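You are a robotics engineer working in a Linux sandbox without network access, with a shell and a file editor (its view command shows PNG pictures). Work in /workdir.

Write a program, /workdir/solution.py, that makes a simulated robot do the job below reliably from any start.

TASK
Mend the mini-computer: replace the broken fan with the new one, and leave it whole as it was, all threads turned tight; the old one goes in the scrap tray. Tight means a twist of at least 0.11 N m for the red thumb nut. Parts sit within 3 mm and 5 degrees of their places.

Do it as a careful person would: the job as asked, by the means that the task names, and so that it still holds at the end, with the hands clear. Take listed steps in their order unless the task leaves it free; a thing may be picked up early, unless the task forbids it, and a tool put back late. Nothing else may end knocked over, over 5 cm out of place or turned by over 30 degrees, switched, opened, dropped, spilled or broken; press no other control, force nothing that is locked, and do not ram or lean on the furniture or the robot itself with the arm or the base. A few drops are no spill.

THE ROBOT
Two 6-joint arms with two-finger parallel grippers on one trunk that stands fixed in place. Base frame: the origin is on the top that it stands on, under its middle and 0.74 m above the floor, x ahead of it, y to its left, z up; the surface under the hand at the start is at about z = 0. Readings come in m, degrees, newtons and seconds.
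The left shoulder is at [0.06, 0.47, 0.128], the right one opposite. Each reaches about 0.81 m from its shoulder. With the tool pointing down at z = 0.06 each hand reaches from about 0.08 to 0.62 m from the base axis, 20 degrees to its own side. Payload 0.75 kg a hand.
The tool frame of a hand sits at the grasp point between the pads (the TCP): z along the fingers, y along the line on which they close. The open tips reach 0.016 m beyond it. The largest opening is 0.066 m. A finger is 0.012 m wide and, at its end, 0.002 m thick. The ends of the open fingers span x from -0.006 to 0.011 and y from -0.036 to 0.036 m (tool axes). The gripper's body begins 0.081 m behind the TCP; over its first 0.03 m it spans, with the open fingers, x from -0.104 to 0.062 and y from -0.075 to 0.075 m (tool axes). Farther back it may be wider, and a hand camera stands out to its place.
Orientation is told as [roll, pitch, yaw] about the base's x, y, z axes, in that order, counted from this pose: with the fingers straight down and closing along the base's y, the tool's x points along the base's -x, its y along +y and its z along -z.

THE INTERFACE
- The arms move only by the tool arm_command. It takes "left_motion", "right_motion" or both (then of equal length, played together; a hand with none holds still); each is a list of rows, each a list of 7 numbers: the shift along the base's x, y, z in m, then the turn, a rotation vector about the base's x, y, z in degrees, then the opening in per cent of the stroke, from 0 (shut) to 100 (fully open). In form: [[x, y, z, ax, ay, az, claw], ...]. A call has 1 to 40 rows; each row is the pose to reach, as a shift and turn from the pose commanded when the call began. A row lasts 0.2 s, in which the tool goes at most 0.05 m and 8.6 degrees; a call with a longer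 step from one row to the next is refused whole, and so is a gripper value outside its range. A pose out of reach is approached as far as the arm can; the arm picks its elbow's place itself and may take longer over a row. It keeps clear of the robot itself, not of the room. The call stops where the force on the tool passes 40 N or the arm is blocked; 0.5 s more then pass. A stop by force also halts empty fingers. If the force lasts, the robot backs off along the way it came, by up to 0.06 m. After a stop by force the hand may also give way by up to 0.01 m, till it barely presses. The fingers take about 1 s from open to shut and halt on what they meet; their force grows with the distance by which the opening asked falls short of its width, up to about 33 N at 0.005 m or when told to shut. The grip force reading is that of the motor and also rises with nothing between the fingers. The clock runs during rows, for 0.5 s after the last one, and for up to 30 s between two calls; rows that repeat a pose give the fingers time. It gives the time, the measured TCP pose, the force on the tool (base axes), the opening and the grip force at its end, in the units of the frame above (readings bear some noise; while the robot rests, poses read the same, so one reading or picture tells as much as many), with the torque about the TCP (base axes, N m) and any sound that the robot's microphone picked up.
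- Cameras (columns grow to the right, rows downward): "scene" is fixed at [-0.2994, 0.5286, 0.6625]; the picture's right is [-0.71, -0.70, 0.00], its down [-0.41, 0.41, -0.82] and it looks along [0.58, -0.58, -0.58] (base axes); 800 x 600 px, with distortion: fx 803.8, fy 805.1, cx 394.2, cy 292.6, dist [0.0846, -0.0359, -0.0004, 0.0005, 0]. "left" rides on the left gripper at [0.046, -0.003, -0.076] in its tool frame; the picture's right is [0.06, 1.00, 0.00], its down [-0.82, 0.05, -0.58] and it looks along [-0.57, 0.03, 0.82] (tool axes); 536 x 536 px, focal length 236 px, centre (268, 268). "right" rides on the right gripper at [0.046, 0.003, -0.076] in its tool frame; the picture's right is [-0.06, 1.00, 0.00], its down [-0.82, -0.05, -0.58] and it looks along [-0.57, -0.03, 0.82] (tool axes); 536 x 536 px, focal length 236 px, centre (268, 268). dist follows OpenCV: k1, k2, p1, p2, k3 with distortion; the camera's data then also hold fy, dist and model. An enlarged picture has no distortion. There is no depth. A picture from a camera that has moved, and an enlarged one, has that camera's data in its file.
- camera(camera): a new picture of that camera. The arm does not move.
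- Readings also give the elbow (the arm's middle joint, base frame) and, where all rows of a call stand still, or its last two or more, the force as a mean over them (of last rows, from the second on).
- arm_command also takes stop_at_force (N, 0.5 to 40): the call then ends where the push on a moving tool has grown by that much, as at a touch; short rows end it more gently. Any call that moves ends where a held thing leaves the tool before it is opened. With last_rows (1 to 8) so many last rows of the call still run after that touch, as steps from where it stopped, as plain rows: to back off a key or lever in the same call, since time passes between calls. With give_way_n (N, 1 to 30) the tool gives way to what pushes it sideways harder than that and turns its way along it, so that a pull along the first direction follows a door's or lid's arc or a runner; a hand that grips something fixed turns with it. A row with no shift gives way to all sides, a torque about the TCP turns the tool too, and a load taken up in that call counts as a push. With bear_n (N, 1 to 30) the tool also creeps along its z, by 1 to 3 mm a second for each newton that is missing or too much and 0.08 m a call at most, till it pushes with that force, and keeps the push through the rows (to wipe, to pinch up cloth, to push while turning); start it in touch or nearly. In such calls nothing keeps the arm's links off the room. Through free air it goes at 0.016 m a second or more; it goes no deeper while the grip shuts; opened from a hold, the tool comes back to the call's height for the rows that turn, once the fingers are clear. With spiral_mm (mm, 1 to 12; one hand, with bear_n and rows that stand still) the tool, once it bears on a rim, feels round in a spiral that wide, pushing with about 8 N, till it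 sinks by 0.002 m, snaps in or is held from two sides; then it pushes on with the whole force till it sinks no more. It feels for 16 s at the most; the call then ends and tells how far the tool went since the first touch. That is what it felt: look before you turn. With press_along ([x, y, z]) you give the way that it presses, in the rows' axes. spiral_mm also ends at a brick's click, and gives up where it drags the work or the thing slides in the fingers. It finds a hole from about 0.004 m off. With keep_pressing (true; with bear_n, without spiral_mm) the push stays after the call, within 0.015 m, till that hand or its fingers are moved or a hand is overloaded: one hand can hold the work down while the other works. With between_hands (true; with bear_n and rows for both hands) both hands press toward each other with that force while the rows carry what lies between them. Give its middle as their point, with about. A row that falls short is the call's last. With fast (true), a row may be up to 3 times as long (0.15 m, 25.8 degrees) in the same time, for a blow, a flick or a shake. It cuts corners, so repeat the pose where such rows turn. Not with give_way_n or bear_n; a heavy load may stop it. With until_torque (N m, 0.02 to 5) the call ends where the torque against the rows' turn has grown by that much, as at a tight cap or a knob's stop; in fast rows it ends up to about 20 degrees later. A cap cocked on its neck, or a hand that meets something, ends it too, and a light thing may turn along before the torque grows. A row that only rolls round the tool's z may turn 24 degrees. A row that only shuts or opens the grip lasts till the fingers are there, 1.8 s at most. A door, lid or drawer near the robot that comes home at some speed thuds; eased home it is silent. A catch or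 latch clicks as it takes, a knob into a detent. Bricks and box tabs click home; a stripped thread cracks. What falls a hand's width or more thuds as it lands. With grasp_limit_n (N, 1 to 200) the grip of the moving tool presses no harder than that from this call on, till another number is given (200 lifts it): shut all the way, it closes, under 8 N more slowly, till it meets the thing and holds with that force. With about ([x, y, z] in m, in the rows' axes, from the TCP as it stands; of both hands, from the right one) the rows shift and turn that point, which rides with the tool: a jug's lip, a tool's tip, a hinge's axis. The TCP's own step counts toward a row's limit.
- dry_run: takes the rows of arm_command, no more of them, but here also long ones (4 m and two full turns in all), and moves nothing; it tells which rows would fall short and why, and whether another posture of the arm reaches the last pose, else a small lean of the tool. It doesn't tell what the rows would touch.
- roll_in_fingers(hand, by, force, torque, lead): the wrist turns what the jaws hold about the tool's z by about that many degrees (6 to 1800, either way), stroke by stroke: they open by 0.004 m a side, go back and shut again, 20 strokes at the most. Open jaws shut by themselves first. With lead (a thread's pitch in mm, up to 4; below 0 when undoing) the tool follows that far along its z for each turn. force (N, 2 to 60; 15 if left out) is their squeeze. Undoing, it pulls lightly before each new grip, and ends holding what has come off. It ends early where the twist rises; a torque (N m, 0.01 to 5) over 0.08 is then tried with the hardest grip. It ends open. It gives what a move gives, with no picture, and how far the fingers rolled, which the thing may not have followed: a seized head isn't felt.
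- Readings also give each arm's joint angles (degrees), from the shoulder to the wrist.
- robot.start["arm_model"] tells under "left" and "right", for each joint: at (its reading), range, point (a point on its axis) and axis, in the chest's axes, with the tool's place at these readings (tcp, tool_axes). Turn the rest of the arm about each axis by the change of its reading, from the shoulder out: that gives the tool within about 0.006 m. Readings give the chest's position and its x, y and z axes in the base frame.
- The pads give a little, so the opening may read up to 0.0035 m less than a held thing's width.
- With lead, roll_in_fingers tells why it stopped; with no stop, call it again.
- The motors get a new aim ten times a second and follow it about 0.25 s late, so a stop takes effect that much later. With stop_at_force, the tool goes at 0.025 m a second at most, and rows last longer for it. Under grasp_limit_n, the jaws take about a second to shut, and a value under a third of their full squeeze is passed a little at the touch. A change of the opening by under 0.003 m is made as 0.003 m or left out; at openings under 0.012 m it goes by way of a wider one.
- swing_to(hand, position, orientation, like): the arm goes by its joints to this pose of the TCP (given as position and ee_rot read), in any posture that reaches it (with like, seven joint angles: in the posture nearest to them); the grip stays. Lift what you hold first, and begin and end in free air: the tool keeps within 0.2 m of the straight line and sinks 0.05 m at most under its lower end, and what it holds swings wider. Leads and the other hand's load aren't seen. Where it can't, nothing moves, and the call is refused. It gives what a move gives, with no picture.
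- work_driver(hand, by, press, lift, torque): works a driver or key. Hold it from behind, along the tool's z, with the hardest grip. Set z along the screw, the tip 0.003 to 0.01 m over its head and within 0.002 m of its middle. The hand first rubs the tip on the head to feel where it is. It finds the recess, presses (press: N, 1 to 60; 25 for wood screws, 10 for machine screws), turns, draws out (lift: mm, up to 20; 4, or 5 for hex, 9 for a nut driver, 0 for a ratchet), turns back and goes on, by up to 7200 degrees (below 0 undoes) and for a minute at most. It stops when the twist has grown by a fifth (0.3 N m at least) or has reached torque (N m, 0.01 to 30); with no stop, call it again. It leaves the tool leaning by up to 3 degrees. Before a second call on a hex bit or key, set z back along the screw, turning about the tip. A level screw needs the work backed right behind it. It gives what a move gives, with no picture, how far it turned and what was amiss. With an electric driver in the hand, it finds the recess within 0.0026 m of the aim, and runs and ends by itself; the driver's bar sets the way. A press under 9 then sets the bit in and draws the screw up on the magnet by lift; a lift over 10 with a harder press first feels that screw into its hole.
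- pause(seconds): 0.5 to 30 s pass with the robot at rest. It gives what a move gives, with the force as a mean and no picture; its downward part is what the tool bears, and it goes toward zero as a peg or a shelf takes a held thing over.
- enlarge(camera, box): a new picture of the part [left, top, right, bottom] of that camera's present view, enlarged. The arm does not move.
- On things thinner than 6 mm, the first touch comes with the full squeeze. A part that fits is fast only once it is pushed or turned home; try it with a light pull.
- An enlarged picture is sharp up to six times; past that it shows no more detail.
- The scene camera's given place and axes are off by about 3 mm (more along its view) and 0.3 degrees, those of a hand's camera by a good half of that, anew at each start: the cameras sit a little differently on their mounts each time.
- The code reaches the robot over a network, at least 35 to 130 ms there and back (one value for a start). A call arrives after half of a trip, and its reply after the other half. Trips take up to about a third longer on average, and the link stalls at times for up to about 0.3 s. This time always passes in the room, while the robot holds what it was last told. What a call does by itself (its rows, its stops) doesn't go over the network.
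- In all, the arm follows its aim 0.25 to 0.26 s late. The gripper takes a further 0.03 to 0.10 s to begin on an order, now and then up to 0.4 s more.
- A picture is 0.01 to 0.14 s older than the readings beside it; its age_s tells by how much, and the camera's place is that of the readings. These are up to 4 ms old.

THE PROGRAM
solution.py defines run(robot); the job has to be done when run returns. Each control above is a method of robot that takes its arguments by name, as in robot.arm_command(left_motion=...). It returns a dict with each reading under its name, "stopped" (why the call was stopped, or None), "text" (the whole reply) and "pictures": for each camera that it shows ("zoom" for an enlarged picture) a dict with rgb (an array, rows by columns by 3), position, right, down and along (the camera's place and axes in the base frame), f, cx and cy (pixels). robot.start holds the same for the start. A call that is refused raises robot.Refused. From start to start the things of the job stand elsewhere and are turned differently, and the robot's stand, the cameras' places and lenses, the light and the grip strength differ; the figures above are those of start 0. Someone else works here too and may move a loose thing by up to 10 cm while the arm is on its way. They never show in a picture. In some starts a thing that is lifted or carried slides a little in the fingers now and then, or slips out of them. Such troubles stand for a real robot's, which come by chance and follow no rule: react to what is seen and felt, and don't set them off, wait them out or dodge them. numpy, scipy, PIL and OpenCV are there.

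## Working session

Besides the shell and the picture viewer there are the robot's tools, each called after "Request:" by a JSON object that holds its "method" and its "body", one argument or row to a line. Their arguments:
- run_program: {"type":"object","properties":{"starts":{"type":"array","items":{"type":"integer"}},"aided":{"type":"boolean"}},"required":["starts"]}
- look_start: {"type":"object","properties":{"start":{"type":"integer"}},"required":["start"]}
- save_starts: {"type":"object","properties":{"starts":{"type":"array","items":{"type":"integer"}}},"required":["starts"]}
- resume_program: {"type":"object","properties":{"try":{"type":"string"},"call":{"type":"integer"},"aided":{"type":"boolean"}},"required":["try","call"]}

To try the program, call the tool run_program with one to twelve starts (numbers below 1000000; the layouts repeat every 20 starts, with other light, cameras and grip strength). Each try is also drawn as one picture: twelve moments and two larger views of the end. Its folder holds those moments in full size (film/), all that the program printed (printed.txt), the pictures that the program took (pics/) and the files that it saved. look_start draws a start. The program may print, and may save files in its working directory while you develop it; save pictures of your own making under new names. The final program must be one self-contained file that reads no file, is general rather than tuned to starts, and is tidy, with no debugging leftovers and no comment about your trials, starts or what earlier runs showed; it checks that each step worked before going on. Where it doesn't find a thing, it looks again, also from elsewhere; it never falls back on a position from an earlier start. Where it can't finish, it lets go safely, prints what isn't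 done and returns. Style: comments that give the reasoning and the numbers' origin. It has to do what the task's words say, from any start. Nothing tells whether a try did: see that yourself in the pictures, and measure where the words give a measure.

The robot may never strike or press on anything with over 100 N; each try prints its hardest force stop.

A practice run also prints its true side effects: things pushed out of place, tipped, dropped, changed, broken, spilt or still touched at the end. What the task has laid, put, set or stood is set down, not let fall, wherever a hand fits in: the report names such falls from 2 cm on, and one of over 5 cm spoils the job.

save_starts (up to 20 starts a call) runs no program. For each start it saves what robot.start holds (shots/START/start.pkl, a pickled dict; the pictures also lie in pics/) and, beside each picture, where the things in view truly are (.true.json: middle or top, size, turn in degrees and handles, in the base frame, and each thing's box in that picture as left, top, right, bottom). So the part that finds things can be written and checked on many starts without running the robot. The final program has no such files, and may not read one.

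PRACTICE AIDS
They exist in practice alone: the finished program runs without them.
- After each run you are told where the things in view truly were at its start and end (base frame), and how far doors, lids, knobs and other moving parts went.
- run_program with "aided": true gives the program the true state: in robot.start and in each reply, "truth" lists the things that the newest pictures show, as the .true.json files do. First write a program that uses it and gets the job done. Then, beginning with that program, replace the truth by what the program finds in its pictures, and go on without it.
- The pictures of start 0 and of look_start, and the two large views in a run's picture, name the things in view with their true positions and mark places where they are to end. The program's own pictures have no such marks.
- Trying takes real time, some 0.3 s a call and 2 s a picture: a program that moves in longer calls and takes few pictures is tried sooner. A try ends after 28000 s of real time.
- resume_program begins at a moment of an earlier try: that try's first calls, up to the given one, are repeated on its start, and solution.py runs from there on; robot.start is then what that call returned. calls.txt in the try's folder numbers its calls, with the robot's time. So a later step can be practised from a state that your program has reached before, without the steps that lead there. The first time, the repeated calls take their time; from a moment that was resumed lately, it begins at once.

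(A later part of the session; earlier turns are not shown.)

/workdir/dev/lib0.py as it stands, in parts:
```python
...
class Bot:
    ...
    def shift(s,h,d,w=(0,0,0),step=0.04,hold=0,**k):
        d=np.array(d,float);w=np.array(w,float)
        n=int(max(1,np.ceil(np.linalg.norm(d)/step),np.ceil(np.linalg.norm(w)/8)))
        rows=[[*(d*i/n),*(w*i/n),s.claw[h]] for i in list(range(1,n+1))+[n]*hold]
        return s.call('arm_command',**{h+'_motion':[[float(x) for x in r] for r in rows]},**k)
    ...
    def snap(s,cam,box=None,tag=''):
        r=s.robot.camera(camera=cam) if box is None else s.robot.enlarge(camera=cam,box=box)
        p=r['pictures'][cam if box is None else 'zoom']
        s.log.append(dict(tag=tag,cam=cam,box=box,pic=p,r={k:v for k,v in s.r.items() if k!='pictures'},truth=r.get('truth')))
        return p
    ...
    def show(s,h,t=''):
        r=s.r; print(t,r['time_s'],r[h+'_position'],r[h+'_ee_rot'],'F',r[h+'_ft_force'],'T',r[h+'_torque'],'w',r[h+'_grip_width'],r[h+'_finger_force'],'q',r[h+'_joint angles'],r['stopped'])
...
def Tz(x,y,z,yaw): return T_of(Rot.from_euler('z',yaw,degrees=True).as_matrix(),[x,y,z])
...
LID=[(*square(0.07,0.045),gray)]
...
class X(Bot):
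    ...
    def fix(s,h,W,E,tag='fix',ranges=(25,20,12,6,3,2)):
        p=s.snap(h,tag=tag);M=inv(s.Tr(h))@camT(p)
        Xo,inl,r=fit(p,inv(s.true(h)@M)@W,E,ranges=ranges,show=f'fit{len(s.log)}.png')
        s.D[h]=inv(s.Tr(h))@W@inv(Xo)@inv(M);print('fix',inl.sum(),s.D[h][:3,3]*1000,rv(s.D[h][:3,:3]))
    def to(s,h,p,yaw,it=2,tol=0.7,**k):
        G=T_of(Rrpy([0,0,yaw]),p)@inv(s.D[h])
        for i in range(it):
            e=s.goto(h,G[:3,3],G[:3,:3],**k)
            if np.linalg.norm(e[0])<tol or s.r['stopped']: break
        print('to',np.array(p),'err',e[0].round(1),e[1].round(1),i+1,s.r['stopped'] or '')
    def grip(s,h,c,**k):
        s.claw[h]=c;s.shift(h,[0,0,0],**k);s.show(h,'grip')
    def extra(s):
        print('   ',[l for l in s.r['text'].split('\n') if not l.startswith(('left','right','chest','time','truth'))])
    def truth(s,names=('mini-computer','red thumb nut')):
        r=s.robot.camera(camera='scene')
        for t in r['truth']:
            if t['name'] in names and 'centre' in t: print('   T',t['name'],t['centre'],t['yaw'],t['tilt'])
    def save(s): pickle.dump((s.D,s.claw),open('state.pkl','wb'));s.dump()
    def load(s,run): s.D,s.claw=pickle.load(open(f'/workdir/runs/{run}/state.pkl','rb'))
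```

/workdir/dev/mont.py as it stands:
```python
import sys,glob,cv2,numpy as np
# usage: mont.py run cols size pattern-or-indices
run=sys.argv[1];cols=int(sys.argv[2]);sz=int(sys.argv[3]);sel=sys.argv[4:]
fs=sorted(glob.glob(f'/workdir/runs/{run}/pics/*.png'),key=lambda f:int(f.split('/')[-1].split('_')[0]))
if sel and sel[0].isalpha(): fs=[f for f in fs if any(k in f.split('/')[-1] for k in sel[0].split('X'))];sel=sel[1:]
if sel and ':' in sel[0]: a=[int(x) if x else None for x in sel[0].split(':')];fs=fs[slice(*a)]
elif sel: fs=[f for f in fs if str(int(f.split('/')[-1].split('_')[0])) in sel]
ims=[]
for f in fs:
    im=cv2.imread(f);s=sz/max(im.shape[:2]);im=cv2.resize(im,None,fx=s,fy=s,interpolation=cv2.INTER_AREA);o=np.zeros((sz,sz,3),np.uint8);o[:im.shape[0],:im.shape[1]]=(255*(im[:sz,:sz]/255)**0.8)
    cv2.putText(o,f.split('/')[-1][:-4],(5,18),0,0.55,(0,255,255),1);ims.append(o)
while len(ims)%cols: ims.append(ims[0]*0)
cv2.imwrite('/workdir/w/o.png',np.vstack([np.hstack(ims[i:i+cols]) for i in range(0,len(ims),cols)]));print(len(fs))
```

```bash
cd /workdir; head -12 runs/007_start0/printed.txt | cut -c1-220; tail -2 runs/007_start0/calls.txt; python3 dev/mont.py 007_start0 4 360 zoomXleft -12:
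```

```text
to [0.11  0.101 0.09 ] err [-0.8 -2.   7.4] [-1.1 -0.4 -0.1] 1 
fix 65 [-1.9245 -0.5368 -0.6376] [ 0.122  -0.321  -2.8237]
to [0.11  0.101 0.067] err [ 2.  -0.5  2.4] [-0.2 -0.3  0.1] 3 
turned 533.4 [0.1096, 0.0998, 0.0626] [0.7, -0.4, 71.9] F [0.9, -2.2, 5.6] T [0.17, 0.06, 0.02] w 0.0162 13.4 q [82.2, 10.9, 0.0, 108.9, 0.5, 60.8, 153.8] None
back 535.7 [0.1069, 0.102, 0.0627] [-0.7, 1.5, -71.7] F [0.1, 3.6, -0.3] T [-0.06, 0.01, 0.05] w 0.03 0.1 q [82.2, 11.0, 0.0, 108.8, 1.1, 61.7, 10.0] None
turned 538.8 [0.1088, 0.0991, 0.0634] [1.3, -2.1, 71.4] F [0.7, 2.5, -0.9] T [-0.22, -0.13, -0.04] w 0.0162 12.1 q [82.4, 12.0, 0.0, 107.2, 0.2, 63.2, 153.7] None
back 541.1 [0.1093, 0.099, 0.0614] [-0.4, 1.5, -71.5] F [1.2, -1.6, 4.7] T [-0.14, -0.13, 0.06] w 0.0304 0.2 q [82.1, 11.6, 0.0, 108.1, 0.7, 61.7, 10.2] None
turned 544.2 [0.11, 0.1034, 0.0622] [1.1, -3.0, 71.9] F [-0.7, 8.5, 0.2] T [-0.13, 0.01, -0.04] w 0.0162 14.9 q [82.4, 11.9, 0.0, 107.6, -0.3, 63.6, 154.4] None
back 546.5 [0.1095, 0.0997, 0.0617] [-0.5, 1.7, -71.3] F [-0.6, -0.3, 0.5] T [-0.16, -0.1, -0.02] w 0.0304 0.2 q [82.0, 11.6, 0.0, 108.1, 0.9, 61.9, 10.3] None
turned 549.6 [0.1101, 0.103, 0.0624] [1.2, -3.0, 71.8] F [-0.8, 7.7, -0.6] T [-0.19, -0.01, -0.06] w 0.0162 15.6 q [82.4, 12.0, 0.0, 107.4, -0.2, 63.8, 154.2] None
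back 551.9 [0.1087, 0.0987, 0.0617] [-0.4, 1.6, -71.1] F [0.8, -0.6, 1.4] T [-0.12, -0.09, 0.02] w 0.03 0.1 q [82.1, 11.7, 0.0, 108.0, 0.8, 61.9, 10.6] None
turned 554.8 [0.1101, 0.1034, 0.0623] [1.2, -3.2, 71.8] F [-0.1, 6.9, 0.4] T [-0.15, 0.02, -0.01] w 0.0162 15.6 q [82.4, 12.0, 0.0, 107.4, -0.3, 63.9, 154.3] None
130 585.8 s camera
131 585.9 s camera
12
```

View /workdir/w/o.png

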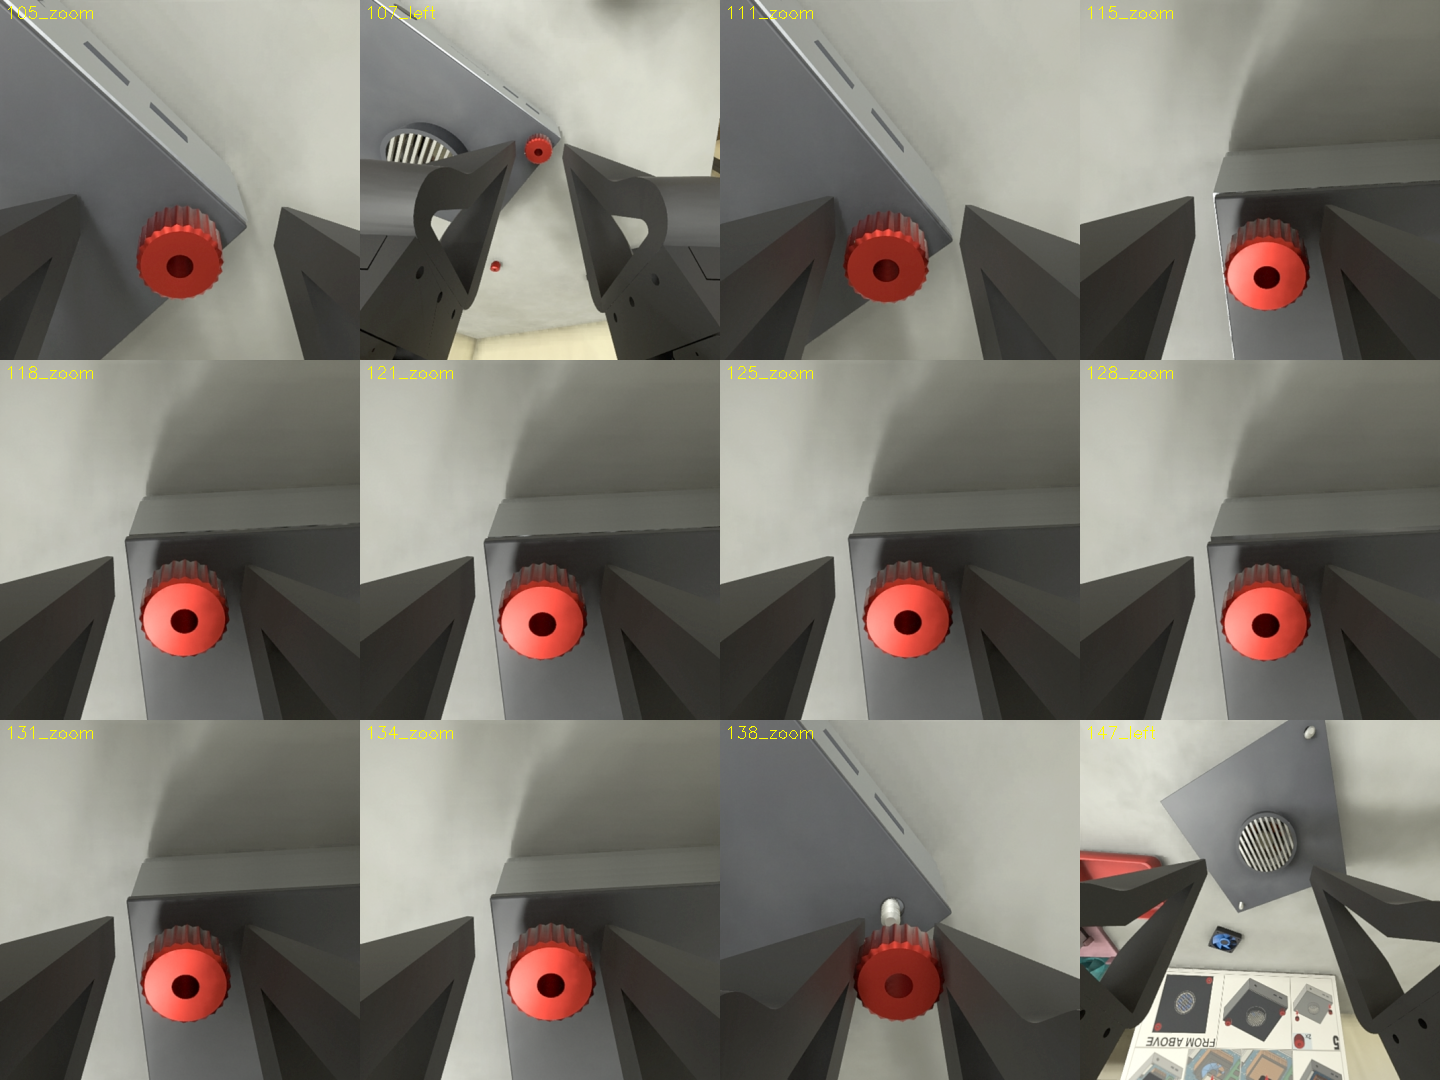

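```bash
cd /workdir; cp dev/lib0.py solution.py; cat >> solution.py <<'E'
def run(robot):
    b=X(robot);h='left';b.load('007_start0');b.claw[h]=100;Z=[168,100,368,300];Z2=[118,30,418,330]
    W=Tz(0.188,0.078,0,-63);c=W[:3,3];N=('mini-computer','air duct','computer lid','broken fan')
    b.fix(h,W,LID);b.to(h,c+[0,0,0.095],27,it=3);b.fix(h,W,LID);b.snap(h,Z2)
    b.to(h,c+[0,0,0.085],27,it=3);b.to(h,c+[0,0,0.065],27,it=2);b.snap(h,Z2)
    b.grip(h,0,grasp_limit_n=25);b.snap(h,tag='lidheld0')
    b.shift(h,[0,0,0.015],step=0.004);b.show(h,'up');b.snap(h,tag='lidheld1');b.truth(N)
    b.shift(h,[0,0,0.04]);b.show(h,'up');b.snap(h,tag='lidheld2');b.truth(N)
    b.to(h,[0.41,0.26,0.12],27,it=1);b.to(h,[0.41,0.26,0.04],27)
    b.shift(h,[0,0,-0.03],step=0.002,stop_at_force=5);b.show(h,'dn');b.truth(N)
    b.grip(h,100);b.shift(h,[0,0,0.1]);b.snap(h,tag='lidtable')
    b.to(h,c+[0,0,0.14],27);b.snap(h,tag='open');b.to(h,c+[0,0,0.09],27,it=3);b.snap(h,tag='open');b.snap(h,Z2)
    b.snap('scene',[280,340,480,490])
    b.to(h,c+[0,0,0.075],27,it=3);b.to(h,c+[0,0,0.056],27,it=2);b.snap(h,Z2)
    b.grip(h,0,grasp_limit_n=12);b.snap(h,Z2,tag='ductheld')
    b.shift(h,[0,0,0.015],step=0.004);b.show(h,'up');b.snap(h,Z2,tag='ductheld');b.truth(N)
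    b.shift(h,[0,0,0.03]);b.snap(h,tag='ductheld')
    b.to(h,[0.23,0.25,0.1],27,it=1);b.to(h,[0.23,0.25,0.04],27)
    b.shift(h,[0,0,-0.03],step=0.002,stop_at_force=5);b.show(h,'dn');b.truth(N)
    b.grip(h,100);b.shift(h,[0,0,0.04]);b.snap(h,Z2,tag='ducttable');b.shift(h,[0,0,0.05])
    b.to(h,c+[0,0,0.12],27);b.snap(h,tag='open2');b.to(h,c+[0,0,0.075],27,it=3);b.snap(h,tag='open2');b.snap(h,Z2,tag='open2')
    b.snap('scene',[310,360,430,450])
    b.save()
E
```

```text
(no output)
```

Request:
{"method": "resume_program", "body": {
  "try": "007_start0",
  "call": 131,
  "aided": true
}}

```text
start 0: the program ran to its end; ended at 639 s after 68 calls; force stops 0; side effects: none; picture: runs/008_start0/film.png
truly, at the start (base frame, m): mini-computer middle [0.187, 0.07, 0.027], turned -62.0 degrees; air duct middle [0.187, 0.07, 0.041], turned -62.0 degrees; computer lid middle [0.187, 0.07, 0.051], turned -62.0 degrees; new fan middle [0.384, 0.017, 0.006], turned 65.0 degrees; red thumb nut middle [0.109, 0.094, 0.052], turned -62.0 degrees; red thumb nut middle [0.265, 0.045, 0.052], turned -62.0 degrees; broken fan middle [0.187, 0.07, 0.03], turned -62.0 degrees; scrap tray top [0.27, -0.114, 0.004], turned 88.0 degrees; hard drive middle [0.355, -0.234, 0.058], turned -90.0 degrees; scrap tray middle [0.27, -0.114, 0.013], turned 88.0 degrees; hard drive middle [0.355, -0.278, 0.058], turned -90.0 degrees; server fan middle [0.455, -0.253, 0.048], turned -90.0 degrees; hard drive middle [0.355, -0.322, 0.058], turned -90.0 degrees; controller card middle [0.261, -0.3, 0.037], turned -90.0 degrees; repair leaflet middle [0.59, 0.056, 0.133], turned -92.0 degrees; drive holder middle [0.367, -0.3, 0.012], turned -90.0 degrees
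truly, at the end (base frame, m): mini-computer middle [0.188, 0.079, 0.027], turned -63.0 degrees; air duct middle [0.231, 0.251, 0.009], turned -62.0 degrees; computer lid middle [0.41, 0.259, 0.009], turned -64.0 degrees; new fan middle [0.384, 0.017, 0.006], turned 65.0 degrees; red thumb nut middle [0.301, 0.299, 0.007], turned 161.0 degrees; broken fan middle [0.188, 0.079, 0.03], turned -63.0 degrees; scrap tray top [0.27, -0.114, 0.004], turned 88.0 degrees; hard drive middle [0.355, -0.366, 0.058], turned -90.0 degrees; scrap tray middle [0.27, -0.114, 0.013], turned 88.0 degrees; hard drive middle [0.355, -0.322, 0.058], turned -90.0 degrees; hard drive middle [0.355, -0.278, 0.058], turned -90.0 degrees; dust screen middle [0.455, -0.347, 0.056], turned -90.0 degrees; controller card middle [0.261, -0.3, 0.037], turned -90.0 degrees; hard drive middle [0.355, -0.234, 0.058], turned -90.0 degrees; server frame middle [0.38, -0.505, 0.068], turned -90.0 degrees; drive holder middle [0.367, -0.3, 0.012], turned -90.0 degrees
[0.186, 0.083, 0.09] -63.0 2
   T broken fan [0.188, 0.079, 0.03] -63.0 0
to [0.41 0.26 0.12] err [  2.4   2.  -12.9] [ 1.4  0.2 -0.2] 1 
to [0.41 0.26 0.04] err [-0.5  0.2  0.1] [-0.2  0.1  0.4] 2 
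dn 605.9 [0.4085, 0.2574, 0.0192] [-0.1, 0.0, 24.3] F [2.9, -2.1, 3.0] T [0.35, -0.01, -0.01] w 0.0554 22.7 q [31.3, 20.4, 0.0, 104.0, 0.1, 55.5, 55.5] stopped in row 13 (left hand): the force on the tool changed by as much as was asked; the commanded pose now lies on the row's line, as far along as the tool got
   T mini-computer [0.188, 0.079, 0.027] -63.0 0
   T air duct [0.188, 0.079, 0.041] -63.0 0
   T computer lid [0.41, 0.259, 0.009] -64.0 0
   T broken fan [0.188, 0.079, 0.03] -63.0 0
grip 607.9 [0.4088, 0.2578, 0.0192] [0.0, -0.1, 24.4] F [0.7, -0.5, -0.5] T [-0.04, -0.01, 0.02] w 0.0653 0.0 q [31.3, 20.4, 0.0, 104.0, 0.0, 55.6, 55.7] None
to [0.188 0.078 0.14 ] err [-0.7  0.9 -3.1] [ 0.4  0.5 -0. ] 2 
to [0.188 0.078 0.09 ] err [-0.2 -0.6  1.8] [-0.  -0.   0.1] 3 
to [0.188 0.078 0.075] err [ 1.3 -0.6  2.3] [-0.4 -0.2 -0.1] 3 
to [0.188 0.078 0.056] err [0.3 0.1 0.3] [ 0.   0.1 -0. ] 2 
grip 621.6 [0.1847, 0.0766, 0.053] [0.0, 0.3, 24.8] F [-1.0, 3.1, 3.5] T [-0.1, 0.04, 0.02] w 0.0545 9.5 q [72.2, 17.9, 0.0, 100.5, 0.4, 61.6, 96.8] None
up 623.1 [0.1845, 0.0784, 0.0582] [1.3, 0.0, 24.8] F [0.5, 1.0, -1.4] T [-0.1, -0.05, 0.0] w 0.0545 9.9 q [72.3, 17.9, 0.0, 99.4, 0.3, 64.0, 96.9] None
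   T mini-computer [0.188, 0.079, 0.027] -63.0 0
   T air duct [0.187, 0.08, 0.046] -63.0 1
   T computer lid [0.41, 0.259, 0.009] -64.0 0
   T broken fan [0.188, 0.079, 0.03] -63.0 0
to [0.23 0.25 0.1 ] err [ -1.8   5.7 -11. ] [1.1 0.  0. ] 1 
to [0.23 0.25 0.04] err [ 0.1 -3.   2.7] [-0.3 -0.1 -0.2] 2 
dn 630.5 [0.2288, 0.249, 0.0204] [-0.1, 0.1, 25.2] F [-0.2, 0.4, 2.0] T [-0.21, -0.15, 0.03] w 0.0545 9.8 q [52.5, 0.3, 0.0, 133.4, 0.3, 46.2, 77.4] stopped in row 11 (left hand): the force on the tool changed by as much as was asked; the commanded pose now lies on the row's line, as far along as the tool got
   T mini-computer [0.188, 0.079, 0.027] -63.0 0
   T air duct [0.231, 0.251, 0.009] -62.0 0
   T computer lid [0.41, 0.259, 0.009] -64.0 0
   T broken fan [0.188, 0.079, 0.03] -63.0 0
grip 631.7 [0.2285, 0.2493, 0.0206] [0.1, 0.2, 25.1] F [0.2, -0.4, 0.1] T [-0.07, 0.01, 0.05] w 0.066 0.1 q [52.5, 0.3, 0.0, 133.4, 0.3, 46.4, 77.4] None
to [0.188 0.078 0.12 ] err [-0.4  1.3 -0.7] [ 0.   0.3 -0.1] 2 
to [0.188 0.078 0.075] err [ 0.5 -0.4  1. ] [-0.1 -0.2 -0.1] 3
```

```bash
cd /workdir; head -24 runs/008_start0/printed.txt | cut -c1-220; tail -2 runs/008_start0/calls.txt; python3 dev/mont.py 008_start0 4 400 zoomXleft -16:
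```

```text
fix 132 [-2.1995  0.6192 -1.118 ] [-0.3367 -0.4058 -2.0802]
to [0.188 0.078 0.095] err [ 0.2 -0.5  1.5] [ 0.1 -0.1 -0.3] 3 
fix 119 [-2.5913  0.5349 -1.2886] [-0.1191 -0.2935 -2.0426]
to [0.188 0.078 0.085] err [0.1 0.4 0.8] [-0.1 -0.1  0.3] 3 
to [0.188 0.078 0.065] err [ 0.4 -0.5  2.1] [-0.  -0.  -0.2] 2 
grip 595.5 [0.1854, 0.0768, 0.0617] [-0.2, 0.1, 25.3] F [1.2, -4.4, 4.8] T [0.52, 0.15, -0.03] w 0.0554 22.6 q [72.2, 17.0, 0.0, 99.9, 0.2, 62.8, 97.5] None
up 597.0 [0.1853, 0.0778, 0.0652] [0.7, 0.0, 25.3] F [2.2, -5.1, -6.2] T [-0.25, -0.1, -0.02] w 0.0554 22.8 q [72.2, 17.0, 0.0, 99.2, 0.2, 64.5, 97.4] None
   T mini-computer [0.188, 0.079, 0.027] -63.0 0
   T air duct [0.188, 0.079, 0.041] -63.0 0
   T computer lid [0.187, 0.08, 0.054] -63.0 1
   T broken fan [0.188, 0.079, 0.03] -63.0 0
up 598.1 [0.184, 0.0808, 0.1005] [1.6, 0.0, 25.3] F [-0.3, -0.7, -4.2] T [-0.12, -0.09, -0.02] w 0.0554 23.2 q [72.2, 14.5, 0.0, 95.7, 0.3, 71.4, 97.4] None
   T mini-computer [0.188, 0.079, 0.027] -63.0 0
   T air duct [0.188, 0.079, 0.041] -63.0 0
   T computer lid [0.186, 0.083, 0.09] -63.0 2
   T broken fan [0.188, 0.079, 0.03] -63.0 0
to [0.41 0.26 0.12] err [  2.4   2.  -12.9] [ 1.4  0.2 -0.2] 1 
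to [0.41 0.26 0.04] err [-0.5  0.2  0.1] [-0.2  0.1  0.4] 2 
dn 605.9 [0.4085, 0.2574, 0.0192] [-0.1, 0.0, 24.3] F [2.9, -2.1, 3.0] T [0.35, -0.01, -0.01] w 0.0554 22.7 q [31.3, 20.4, 0.0, 104.0, 0.1, 55.5, 55.5] stopped in row 13 (left hand): the force on the tool changed by as m
   T mini-computer [0.188, 0.079, 0.027] -63.0 0
   T air duct [0.188, 0.079, 0.041] -63.0 0
   T computer lid [0.41, 0.259, 0.009] -64.0 0
   T broken fan [0.188, 0.079, 0.03] -63.0 0
grip 607.9 [0.4088, 0.2578, 0.0192] [0.0, -0.1, 24.4] F [0.7, -0.5, -0.5] T [-0.04, -0.01, 0.02] w 0.0653 0.0 q [31.3, 20.4, 0.0, 104.0, 0.0, 55.6, 55.7] None
198 639.1 s enlarge
199 639.3 s enlarge
16
```

View /workdir/w/o.png

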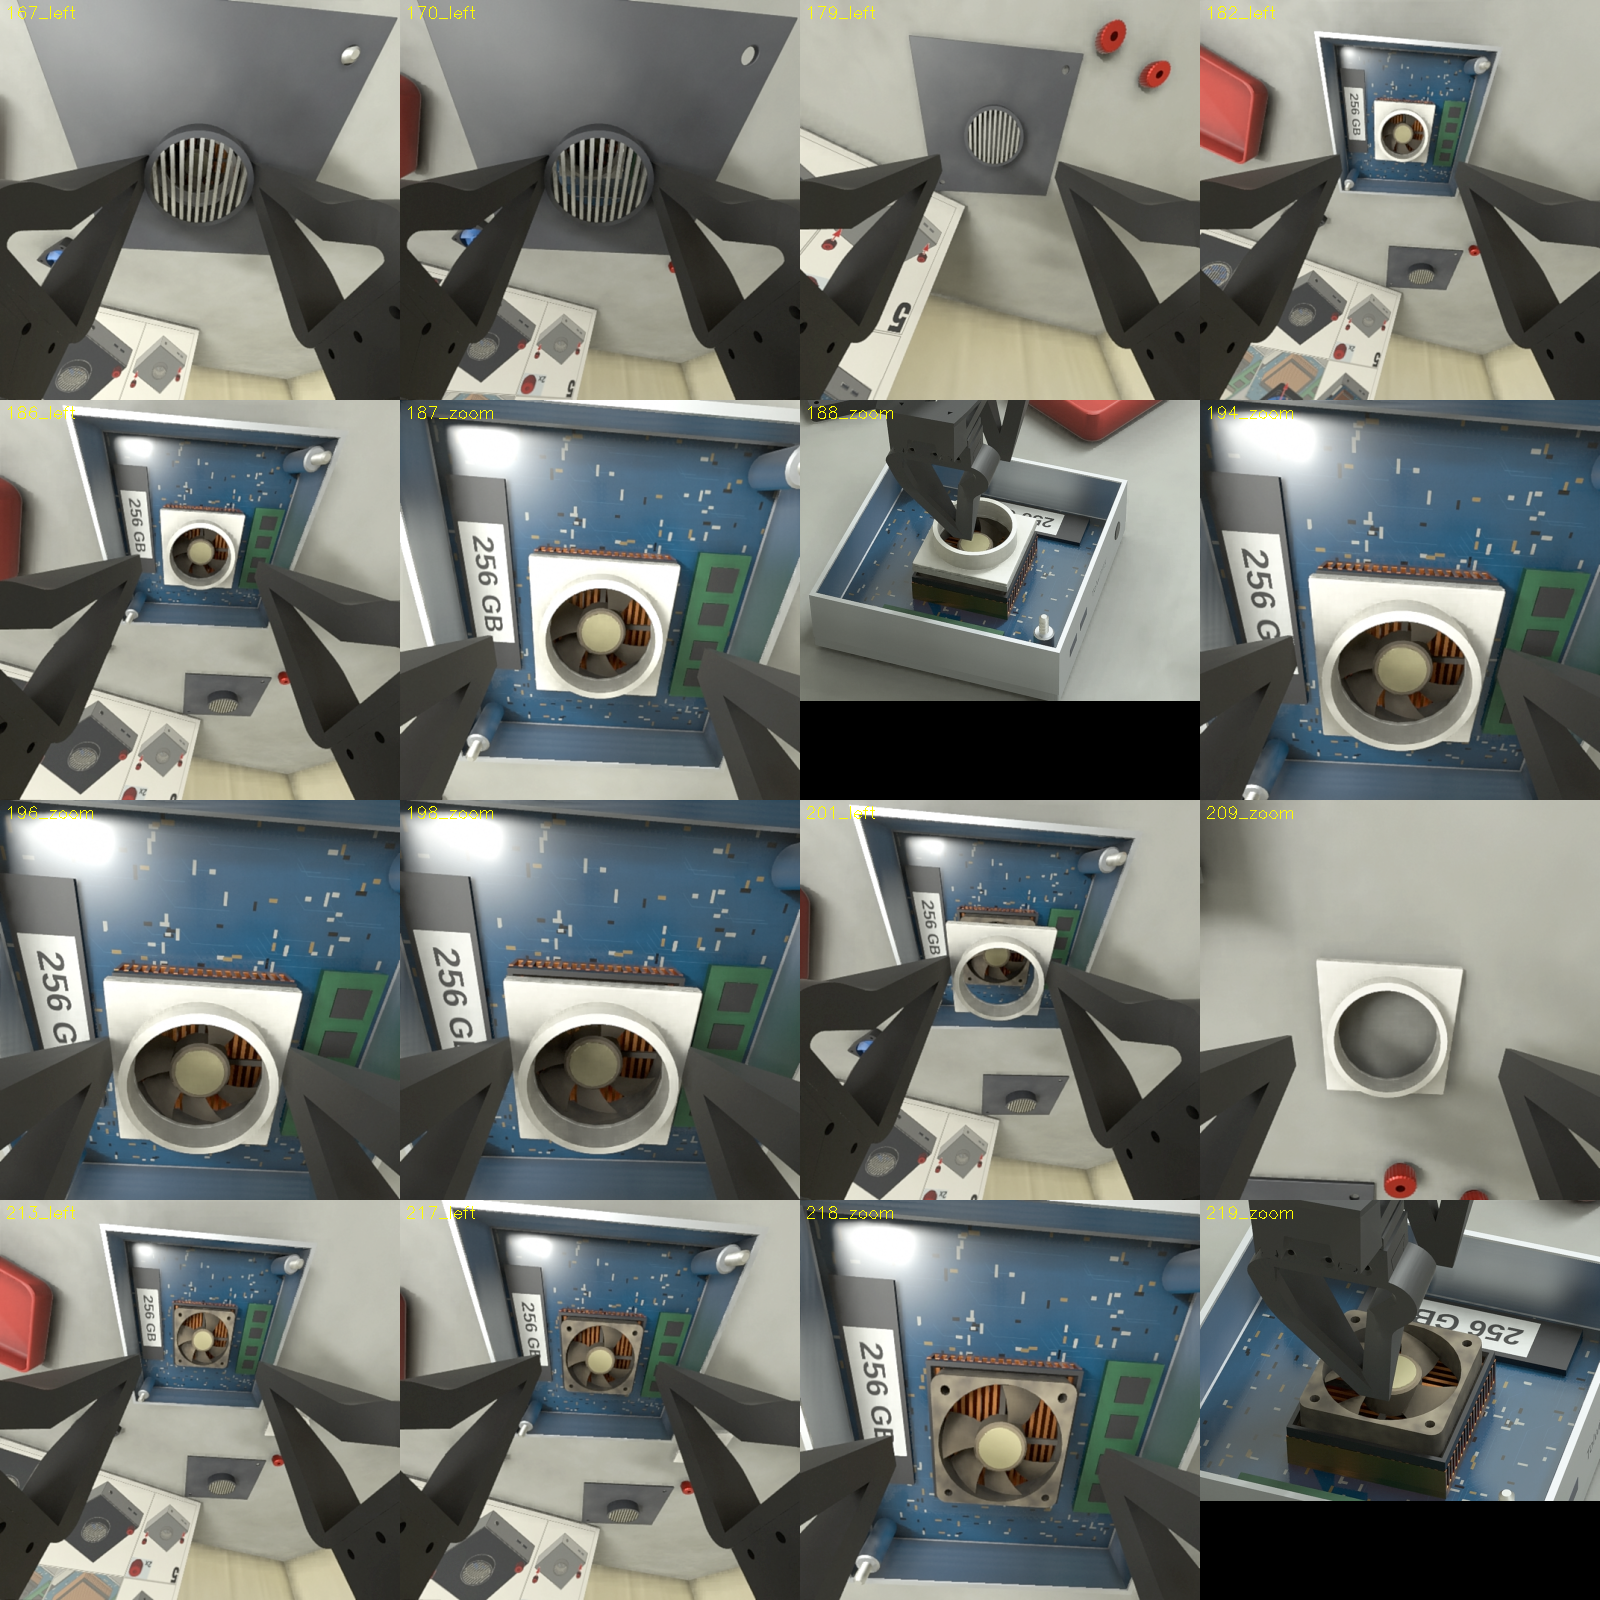

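```bash
cd /workdir; cp dev/lib0.py solution.py; cat >> solution.py <<'E'
def run(robot):
    b=X(robot);h='left';b.load('008_start0');b.claw[h]=100;Z=[168,100,368,300];Z2=[118,30,418,330]
    W=Tz(0.188,0.079,0,-63);c=W[:3,3];N=('mini-computer','broken fan')
    b.to(h,c+[0,0,0.06],27,it=2);b.to(h,c+[0,0,0.048],27,it=3);b.snap(h,Z2)
    b.grip(h,0,grasp_limit_n=200);b.snap(h,Z2,tag='fanheld0')
    for i in range(7):
        b.shift(h,[0,0,0.004],hold=2);b.show(h,'up');b.extra();b.truth(N)
    b.snap(h,Z2,tag='fanheld1');b.snap('scene',[280,340,480,490])
    b.save()
E
```

```text
(no output)
```

Request:
{"method": "resume_program", "body": {
  "try": "008_start0",
  "call": 199,
  "aided": true
}}

```text
start 0: the program ran to its end; ended at 656 s after 24 calls; force stops 0; side effects: none; picture: runs/009_start0/film.png
truly, at the start (base frame, m): mini-computer middle [0.187, 0.07, 0.027], turned -62.0 degrees; air duct middle [0.187, 0.07, 0.041], turned -62.0 degrees; computer lid middle [0.187, 0.07, 0.051], turned -62.0 degrees; new fan middle [0.384, 0.017, 0.006], turned 65.0 degrees; red thumb nut middle [0.109, 0.094, 0.052], turned -62.0 degrees; red thumb nut middle [0.265, 0.045, 0.052], turned -62.0 degrees; broken fan middle [0.187, 0.07, 0.03], turned -62.0 degrees; scrap tray top [0.27, -0.114, 0.004], turned 88.0 degrees; hard drive middle [0.355, -0.234, 0.058], turned -90.0 degrees; scrap tray middle [0.27, -0.114, 0.013], turned 88.0 degrees; hard drive middle [0.355, -0.278, 0.058], turned -90.0 degrees; server fan middle [0.455, -0.253, 0.048], turned -90.0 degrees; hard drive middle [0.355, -0.322, 0.058], turned -90.0 degrees; controller card middle [0.261, -0.3, 0.037], turned -90.0 degrees; repair leaflet middle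 [0.59, 0.056, 0.133], turned -92.0 degrees; drive holder middle [0.367, -0.3, 0.012], turned -90.0 degrees
truly, at the end (base frame, m): mini-computer middle [0.192, 0.06, 0.027], turned -73.0 degrees; air duct middle [0.215, 0.103, 0.033], turned -89.0 degrees; computer lid middle [0.41, 0.259, 0.009], turned -64.0 degrees; new fan middle [0.384, 0.017, 0.006], turned 65.0 degrees; red thumb nut middle [0.301, 0.299, 0.007], turned 161.0 degrees; broken fan middle [0.192, 0.06, 0.03], turned -73.0 degrees; scrap tray top [0.27, -0.114, 0.004], turned 88.0 degrees; hard drive middle [0.355, -0.366, 0.058], turned -90.0 degrees; scrap tray middle [0.27, -0.114, 0.013], turned 88.0 degrees; hard drive middle [0.355, -0.322, 0.058], turned -90.0 degrees; hard drive middle [0.355, -0.278, 0.058], turned -90.0 degrees; dust screen middle [0.455, -0.347, 0.056], turned -90.0 degrees; controller card middle [0.261, -0.3, 0.037], turned -90.0 degrees; hard drive middle [0.355, -0.234, 0.058], turned -90.0 degrees; server frame middle [0.38, -0.505, 0.068], turned -90.0 degrees; drive holder middle [0.367, -0.3, 0.012], turned -90.0 degrees
to [0.188 0.079 0.06 ] err [-0.1 -1.4  2.3] [-0.2 -0.2  0.1] 2 
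to [0.188 0.079 0.048] err [-0.1  0.8 -5.1] [ 0.5  0.2 -0.1] 3 
grip 645.8 [0.1822, 0.0744, 0.0522] [-0.9, 0.4, 24.4] F [-2.3, 3.5, 14.5] T [0.13, 0.08, 0.02] w 0.0 26.2 q [72.7, 17.6, 0.0, 101.1, 0.4, 60.4, 96.8] None
up 647.2 [0.1822, 0.0744, 0.0523] [-0.8, 0.4, 24.4] F [-2.3, 2.2, 6.6] T [-0.18, -0.05, -0.02] w 0.0 26.1 q [72.7, 17.6, 0.0, 101.0, 0.4, 60.4, 96.8] None
    ['stops so far: 1, the hardest at 42 N']
   T mini-computer [0.192, 0.06, 0.027] -73.0 0
   T broken fan [0.192, 0.06, 0.03] -73.0 0
up 648.5 [0.1821, 0.0766, 0.0523] [-0.1, 0.3, 24.5] F [-1.9, 2.9, 1.2] T [-0.2, -0.05, -0.01] w 0.0 25.9 q [72.6, 17.7, 0.0, 100.9, 0.4, 61.3, 96.8] None
    ['stops so far: 1, the hardest at 42 N']
   T mini-computer [0.192, 0.06, 0.027] -73.0 0
   T broken fan [0.192, 0.06, 0.03] -73.0 0
up 649.9 [0.1818, 0.0777, 0.0533] [0.4, 0.3, 24.5] F [-1.9, 1.8, -1.7] T [-0.18, -0.06, 0.03] w 0.0 25.1 q [72.6, 17.7, 0.0, 100.7, 0.4, 61.9, 96.8] None
    ['stops so far: 1, the hardest at 42 N']
   T mini-computer [0.192, 0.06, 0.027] -73.0 0
   T broken fan [0.192, 0.06, 0.03] -73.0 0
up 651.3 [0.1816, 0.0786, 0.0539] [0.7, 0.2, 24.5] F [-1.3, -0.5, -2.0] T [-0.18, -0.02, -0.03] w 0.0 25.4 q [72.6, 17.7, 0.0, 100.6, 0.4, 62.4, 96.8] None
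    ['stops so far: 1, the hardest at 42 N']
   T mini-computer [0.192, 0.06, 0.027] -73.0 0
   T broken fan [0.192, 0.06, 0.03] -73.0 0
up 652.6 [0.183, 0.08, 0.0557] [1.2, 0.2, 24.8] F [-0.4, 1.6, -2.4] T [-0.22, -0.05, 0.02] w 0.0 25.4 q [72.3, 17.7, 0.0, 100.2, 0.4, 63.3, 96.9] None
    ['stops so far: 1, the hardest at 42 N']
   T mini-computer [0.192, 0.06, 0.027] -73.0 0
   T broken fan [0.192, 0.06, 0.03] -73.0 0
up 654.0 [0.1831, 0.0801, 0.058] [1.5, 0.2, 24.8] F [0.5, 0.3, -2.4] T [-0.19, 0.01, -0.01] w 0.0 25.4 q [72.3, 17.7, 0.0, 99.8, 0.4, 64.0, 96.9] None
    ['stops so far: 1, the hardest at 42 N']
   T mini-computer [0.192, 0.06, 0.027] -73.0 0
   T broken fan [0.192, 0.06, 0.03] -73.0 0
up 655.4 [0.1834, 0.0798, 0.0602] [1.7, 0.1, 24.8] F [0.8, -1.4, -4.0] T [-0.18, -0.03, 0.01] w 0.0 25.7 q [72.3, 17.6, 0.0, 99.3, 0.4, 64.7, 96.9] None
    ['stops so far: 1, the hardest at 42 N']
   T mini-computer [0.192, 0.06, 0.027] -73.0 0
   T broken fan [0.192, 0.06, 0.03] -73.0 0
```

```bash
cd /workdir; head -14 runs/009_start0/printed.txt | cut -c1-220; tail -2 runs/009_start0/calls.txt; python3 dev/mont.py 009_start0 4 400 zoomXleft -4:
```

```text
to [0.188 0.079 0.06 ] err [-0.1 -1.4  2.3] [-0.2 -0.2  0.1] 2 
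to [0.188 0.079 0.048] err [-0.1  0.8 -5.1] [ 0.5  0.2 -0.1] 3 
grip 645.8 [0.1822, 0.0744, 0.0522] [-0.9, 0.4, 24.4] F [-2.3, 3.5, 14.5] T [0.13, 0.08, 0.02] w 0.0 26.2 q [72.7, 17.6, 0.0, 101.1, 0.4, 60.4, 96.8] None
up 647.2 [0.1822, 0.0744, 0.0523] [-0.8, 0.4, 24.4] F [-2.3, 2.2, 6.6] T [-0.18, -0.05, -0.02] w 0.0 26.1 q [72.7, 17.6, 0.0, 101.0, 0.4, 60.4, 96.8] None
    ['stops so far: 1, the hardest at 42 N']
   T mini-computer [0.192, 0.06, 0.027] -73.0 0
   T broken fan [0.192, 0.06, 0.03] -73.0 0
up 648.5 [0.1821, 0.0766, 0.0523] [-0.1, 0.3, 24.5] F [-1.9, 2.9, 1.2] T [-0.2, -0.05, -0.01] w 0.0 25.9 q [72.6, 17.7, 0.0, 100.9, 0.4, 61.3, 96.8] None
    ['stops so far: 1, the hardest at 42 N']
   T mini-computer [0.192, 0.06, 0.027] -73.0 0
   T broken fan [0.192, 0.06, 0.03] -73.0 0
up 649.9 [0.1818, 0.0777, 0.0533] [0.4, 0.3, 24.5] F [-1.9, 1.8, -1.7] T [-0.18, -0.06, 0.03] w 0.0 25.1 q [72.6, 17.7, 0.0, 100.7, 0.4, 61.9, 96.8] None
    ['stops so far: 1, the hardest at 42 N']
   T mini-computer [0.192, 0.06, 0.027] -73.0 0
222 655.6 s enlarge
223 655.8 s enlarge
4
```

View /workdir/w/o.png

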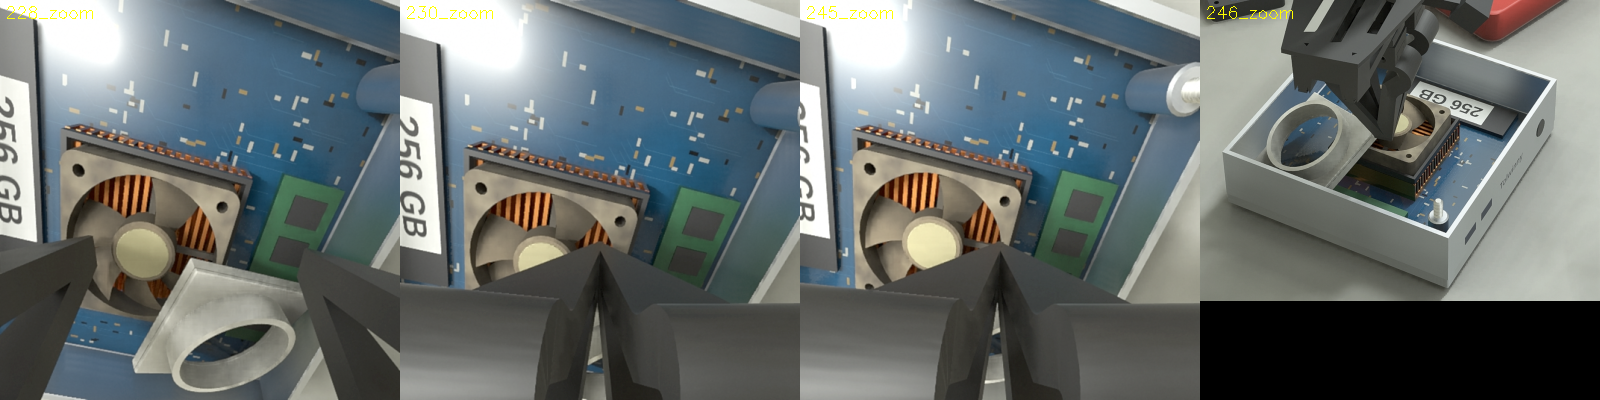

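View /workdir/runs/009_start0/film.png

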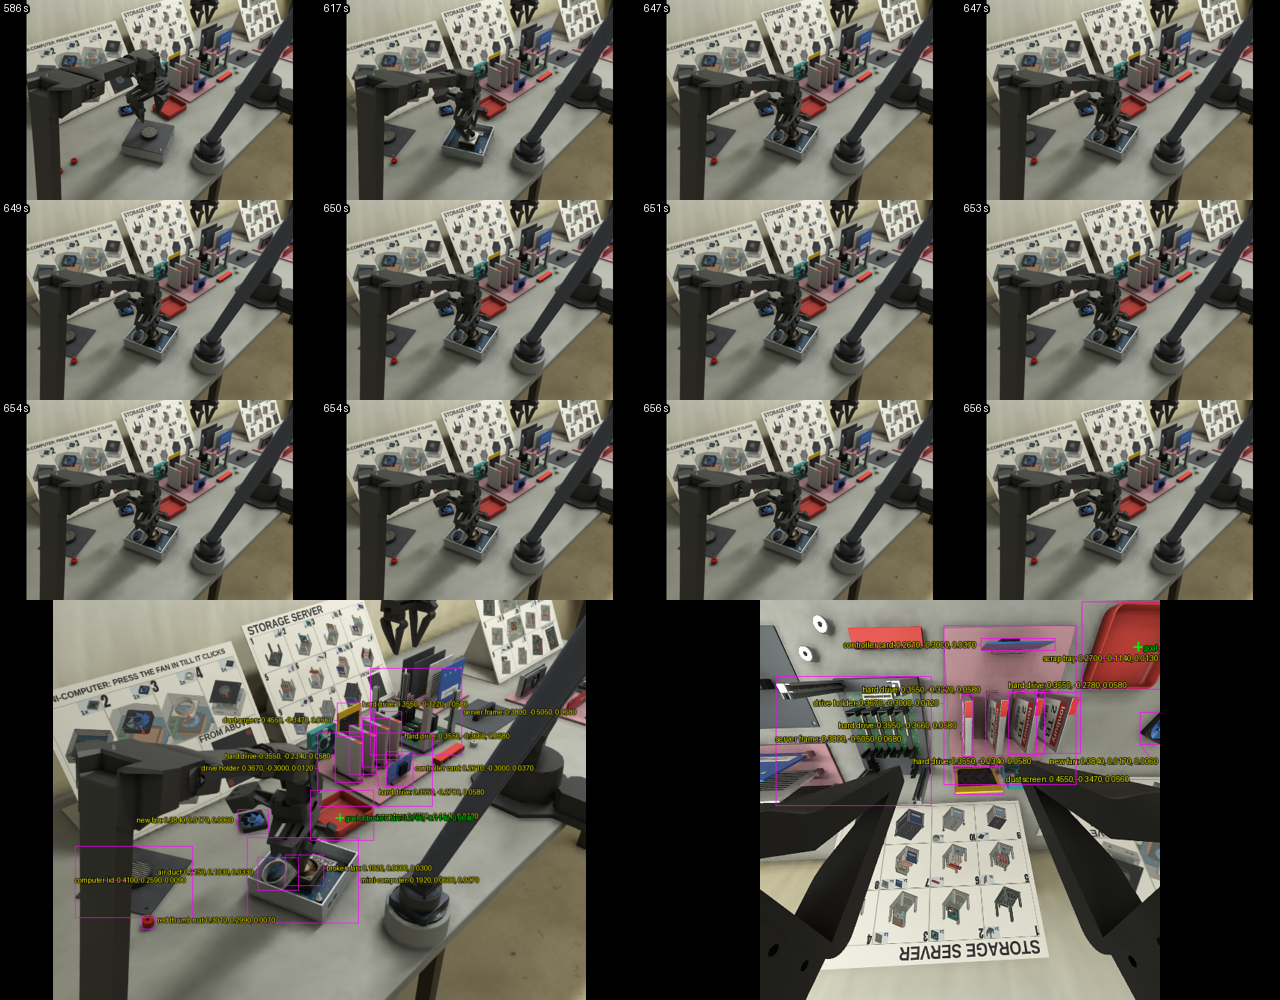

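```bash
cd /workdir; ls runs/009_start0/pics | grep png | tr '\n' ' '; echo; diff <(head -199 runs/009_start0/calls.txt) runs/008_start0/calls.txt | head -20; sed -n 160,205p runs/009_start0/calls.txt | tr '\n' ';'
```

```text
222_zoom.png 228_zoom.png 230_zoom.png 232_scene.png 234_scene.png 236_scene.png 238_scene.png 240_scene.png 242_scene.png 244_scene.png 245_zoom.png 246_zoom.png 
182,199c182,199
< 182 626.7 s arm_command
< 183 627.7 s arm_command
< 184 628.5 s arm_command
< 185 630.1 s arm_command
< 186 630.2 s camera
< 187 631.9 s arm_command
< 188 632.7 s arm_command
< 189 632.8 s enlarge
< 190 633.8 s arm_command
< 191 635.4 s arm_command
< 192 636.3 s arm_command
< 193 636.4 s camera
< 194 637.4 s arm_command
< 195 638.3 s arm_command
< 196 639.1 s arm_command
< 197 639.2 s camera
< 198 639.3 s enlarge
< 199 639.4 s enlarge
---
160 611.4 s arm_command;161 612.4 s arm_command;162 612.5 s camera;163 613.5 s arm_command;164 614.3 s arm_command;165 615.1 s arm_command;166 615.2 s camera;167 615.4 s enlarge;168 615.5 s enlarge;169 616.4 s arm_command;170 617.2 s arm_command;171 618.0 s arm_command;172 618.9 s arm_command;173 619.7 s arm_command;174 619.8 s enlarge;175 621.6 s arm_command;176 621.7 s enlarge;177 623.1 s arm_command;178 623.2 s enlarge;179 623.3 s camera;180 624.2 s arm_command;181 624.3 s camera;182 626.7 s arm_command;183 627.7 s arm_command;184 628.5 s arm_command;185 630.1 s arm_command;186 630.2 s camera;187 631.9 s arm_command;188 632.7 s arm_command;189 632.8 s enlarge;190 633.8 s arm_command;191 635.4 s arm_command;192 636.3 s arm_command;193 636.4 s camera;194 637.4 s arm_command;195 638.3 s arm_command;196 639.1 s arm_command;197 639.2 s camera;198 639.3 s enlarge;199 639.4 s enlarge;200 640.5 s arm_command;201 641.4 s arm_command;202 642.4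 s arm_command;203 643.2 s arm_command;204 644.0 s arm_command;205 644.1 s enlarge;
```

```bash
cd /workdir; sed -n 180,187p runs/008_start0/calls.txt | tr '\n' ';'; sed -i 's/^    b.to(h,c+\[0,0,0.06\],27,it=2)/    b.truth(N+("air duct",));b.to(h,c+[0,0,0.06],27,it=2)/' solution.py
```

```text
180 624.2 s arm_command;181 624.3 s camera;182 626.0 s arm_command;183 627.0 s arm_command;184 627.8 s arm_command;185 630.5 s arm_command;186 630.6 s camera;187 631.7 s arm_command;
```

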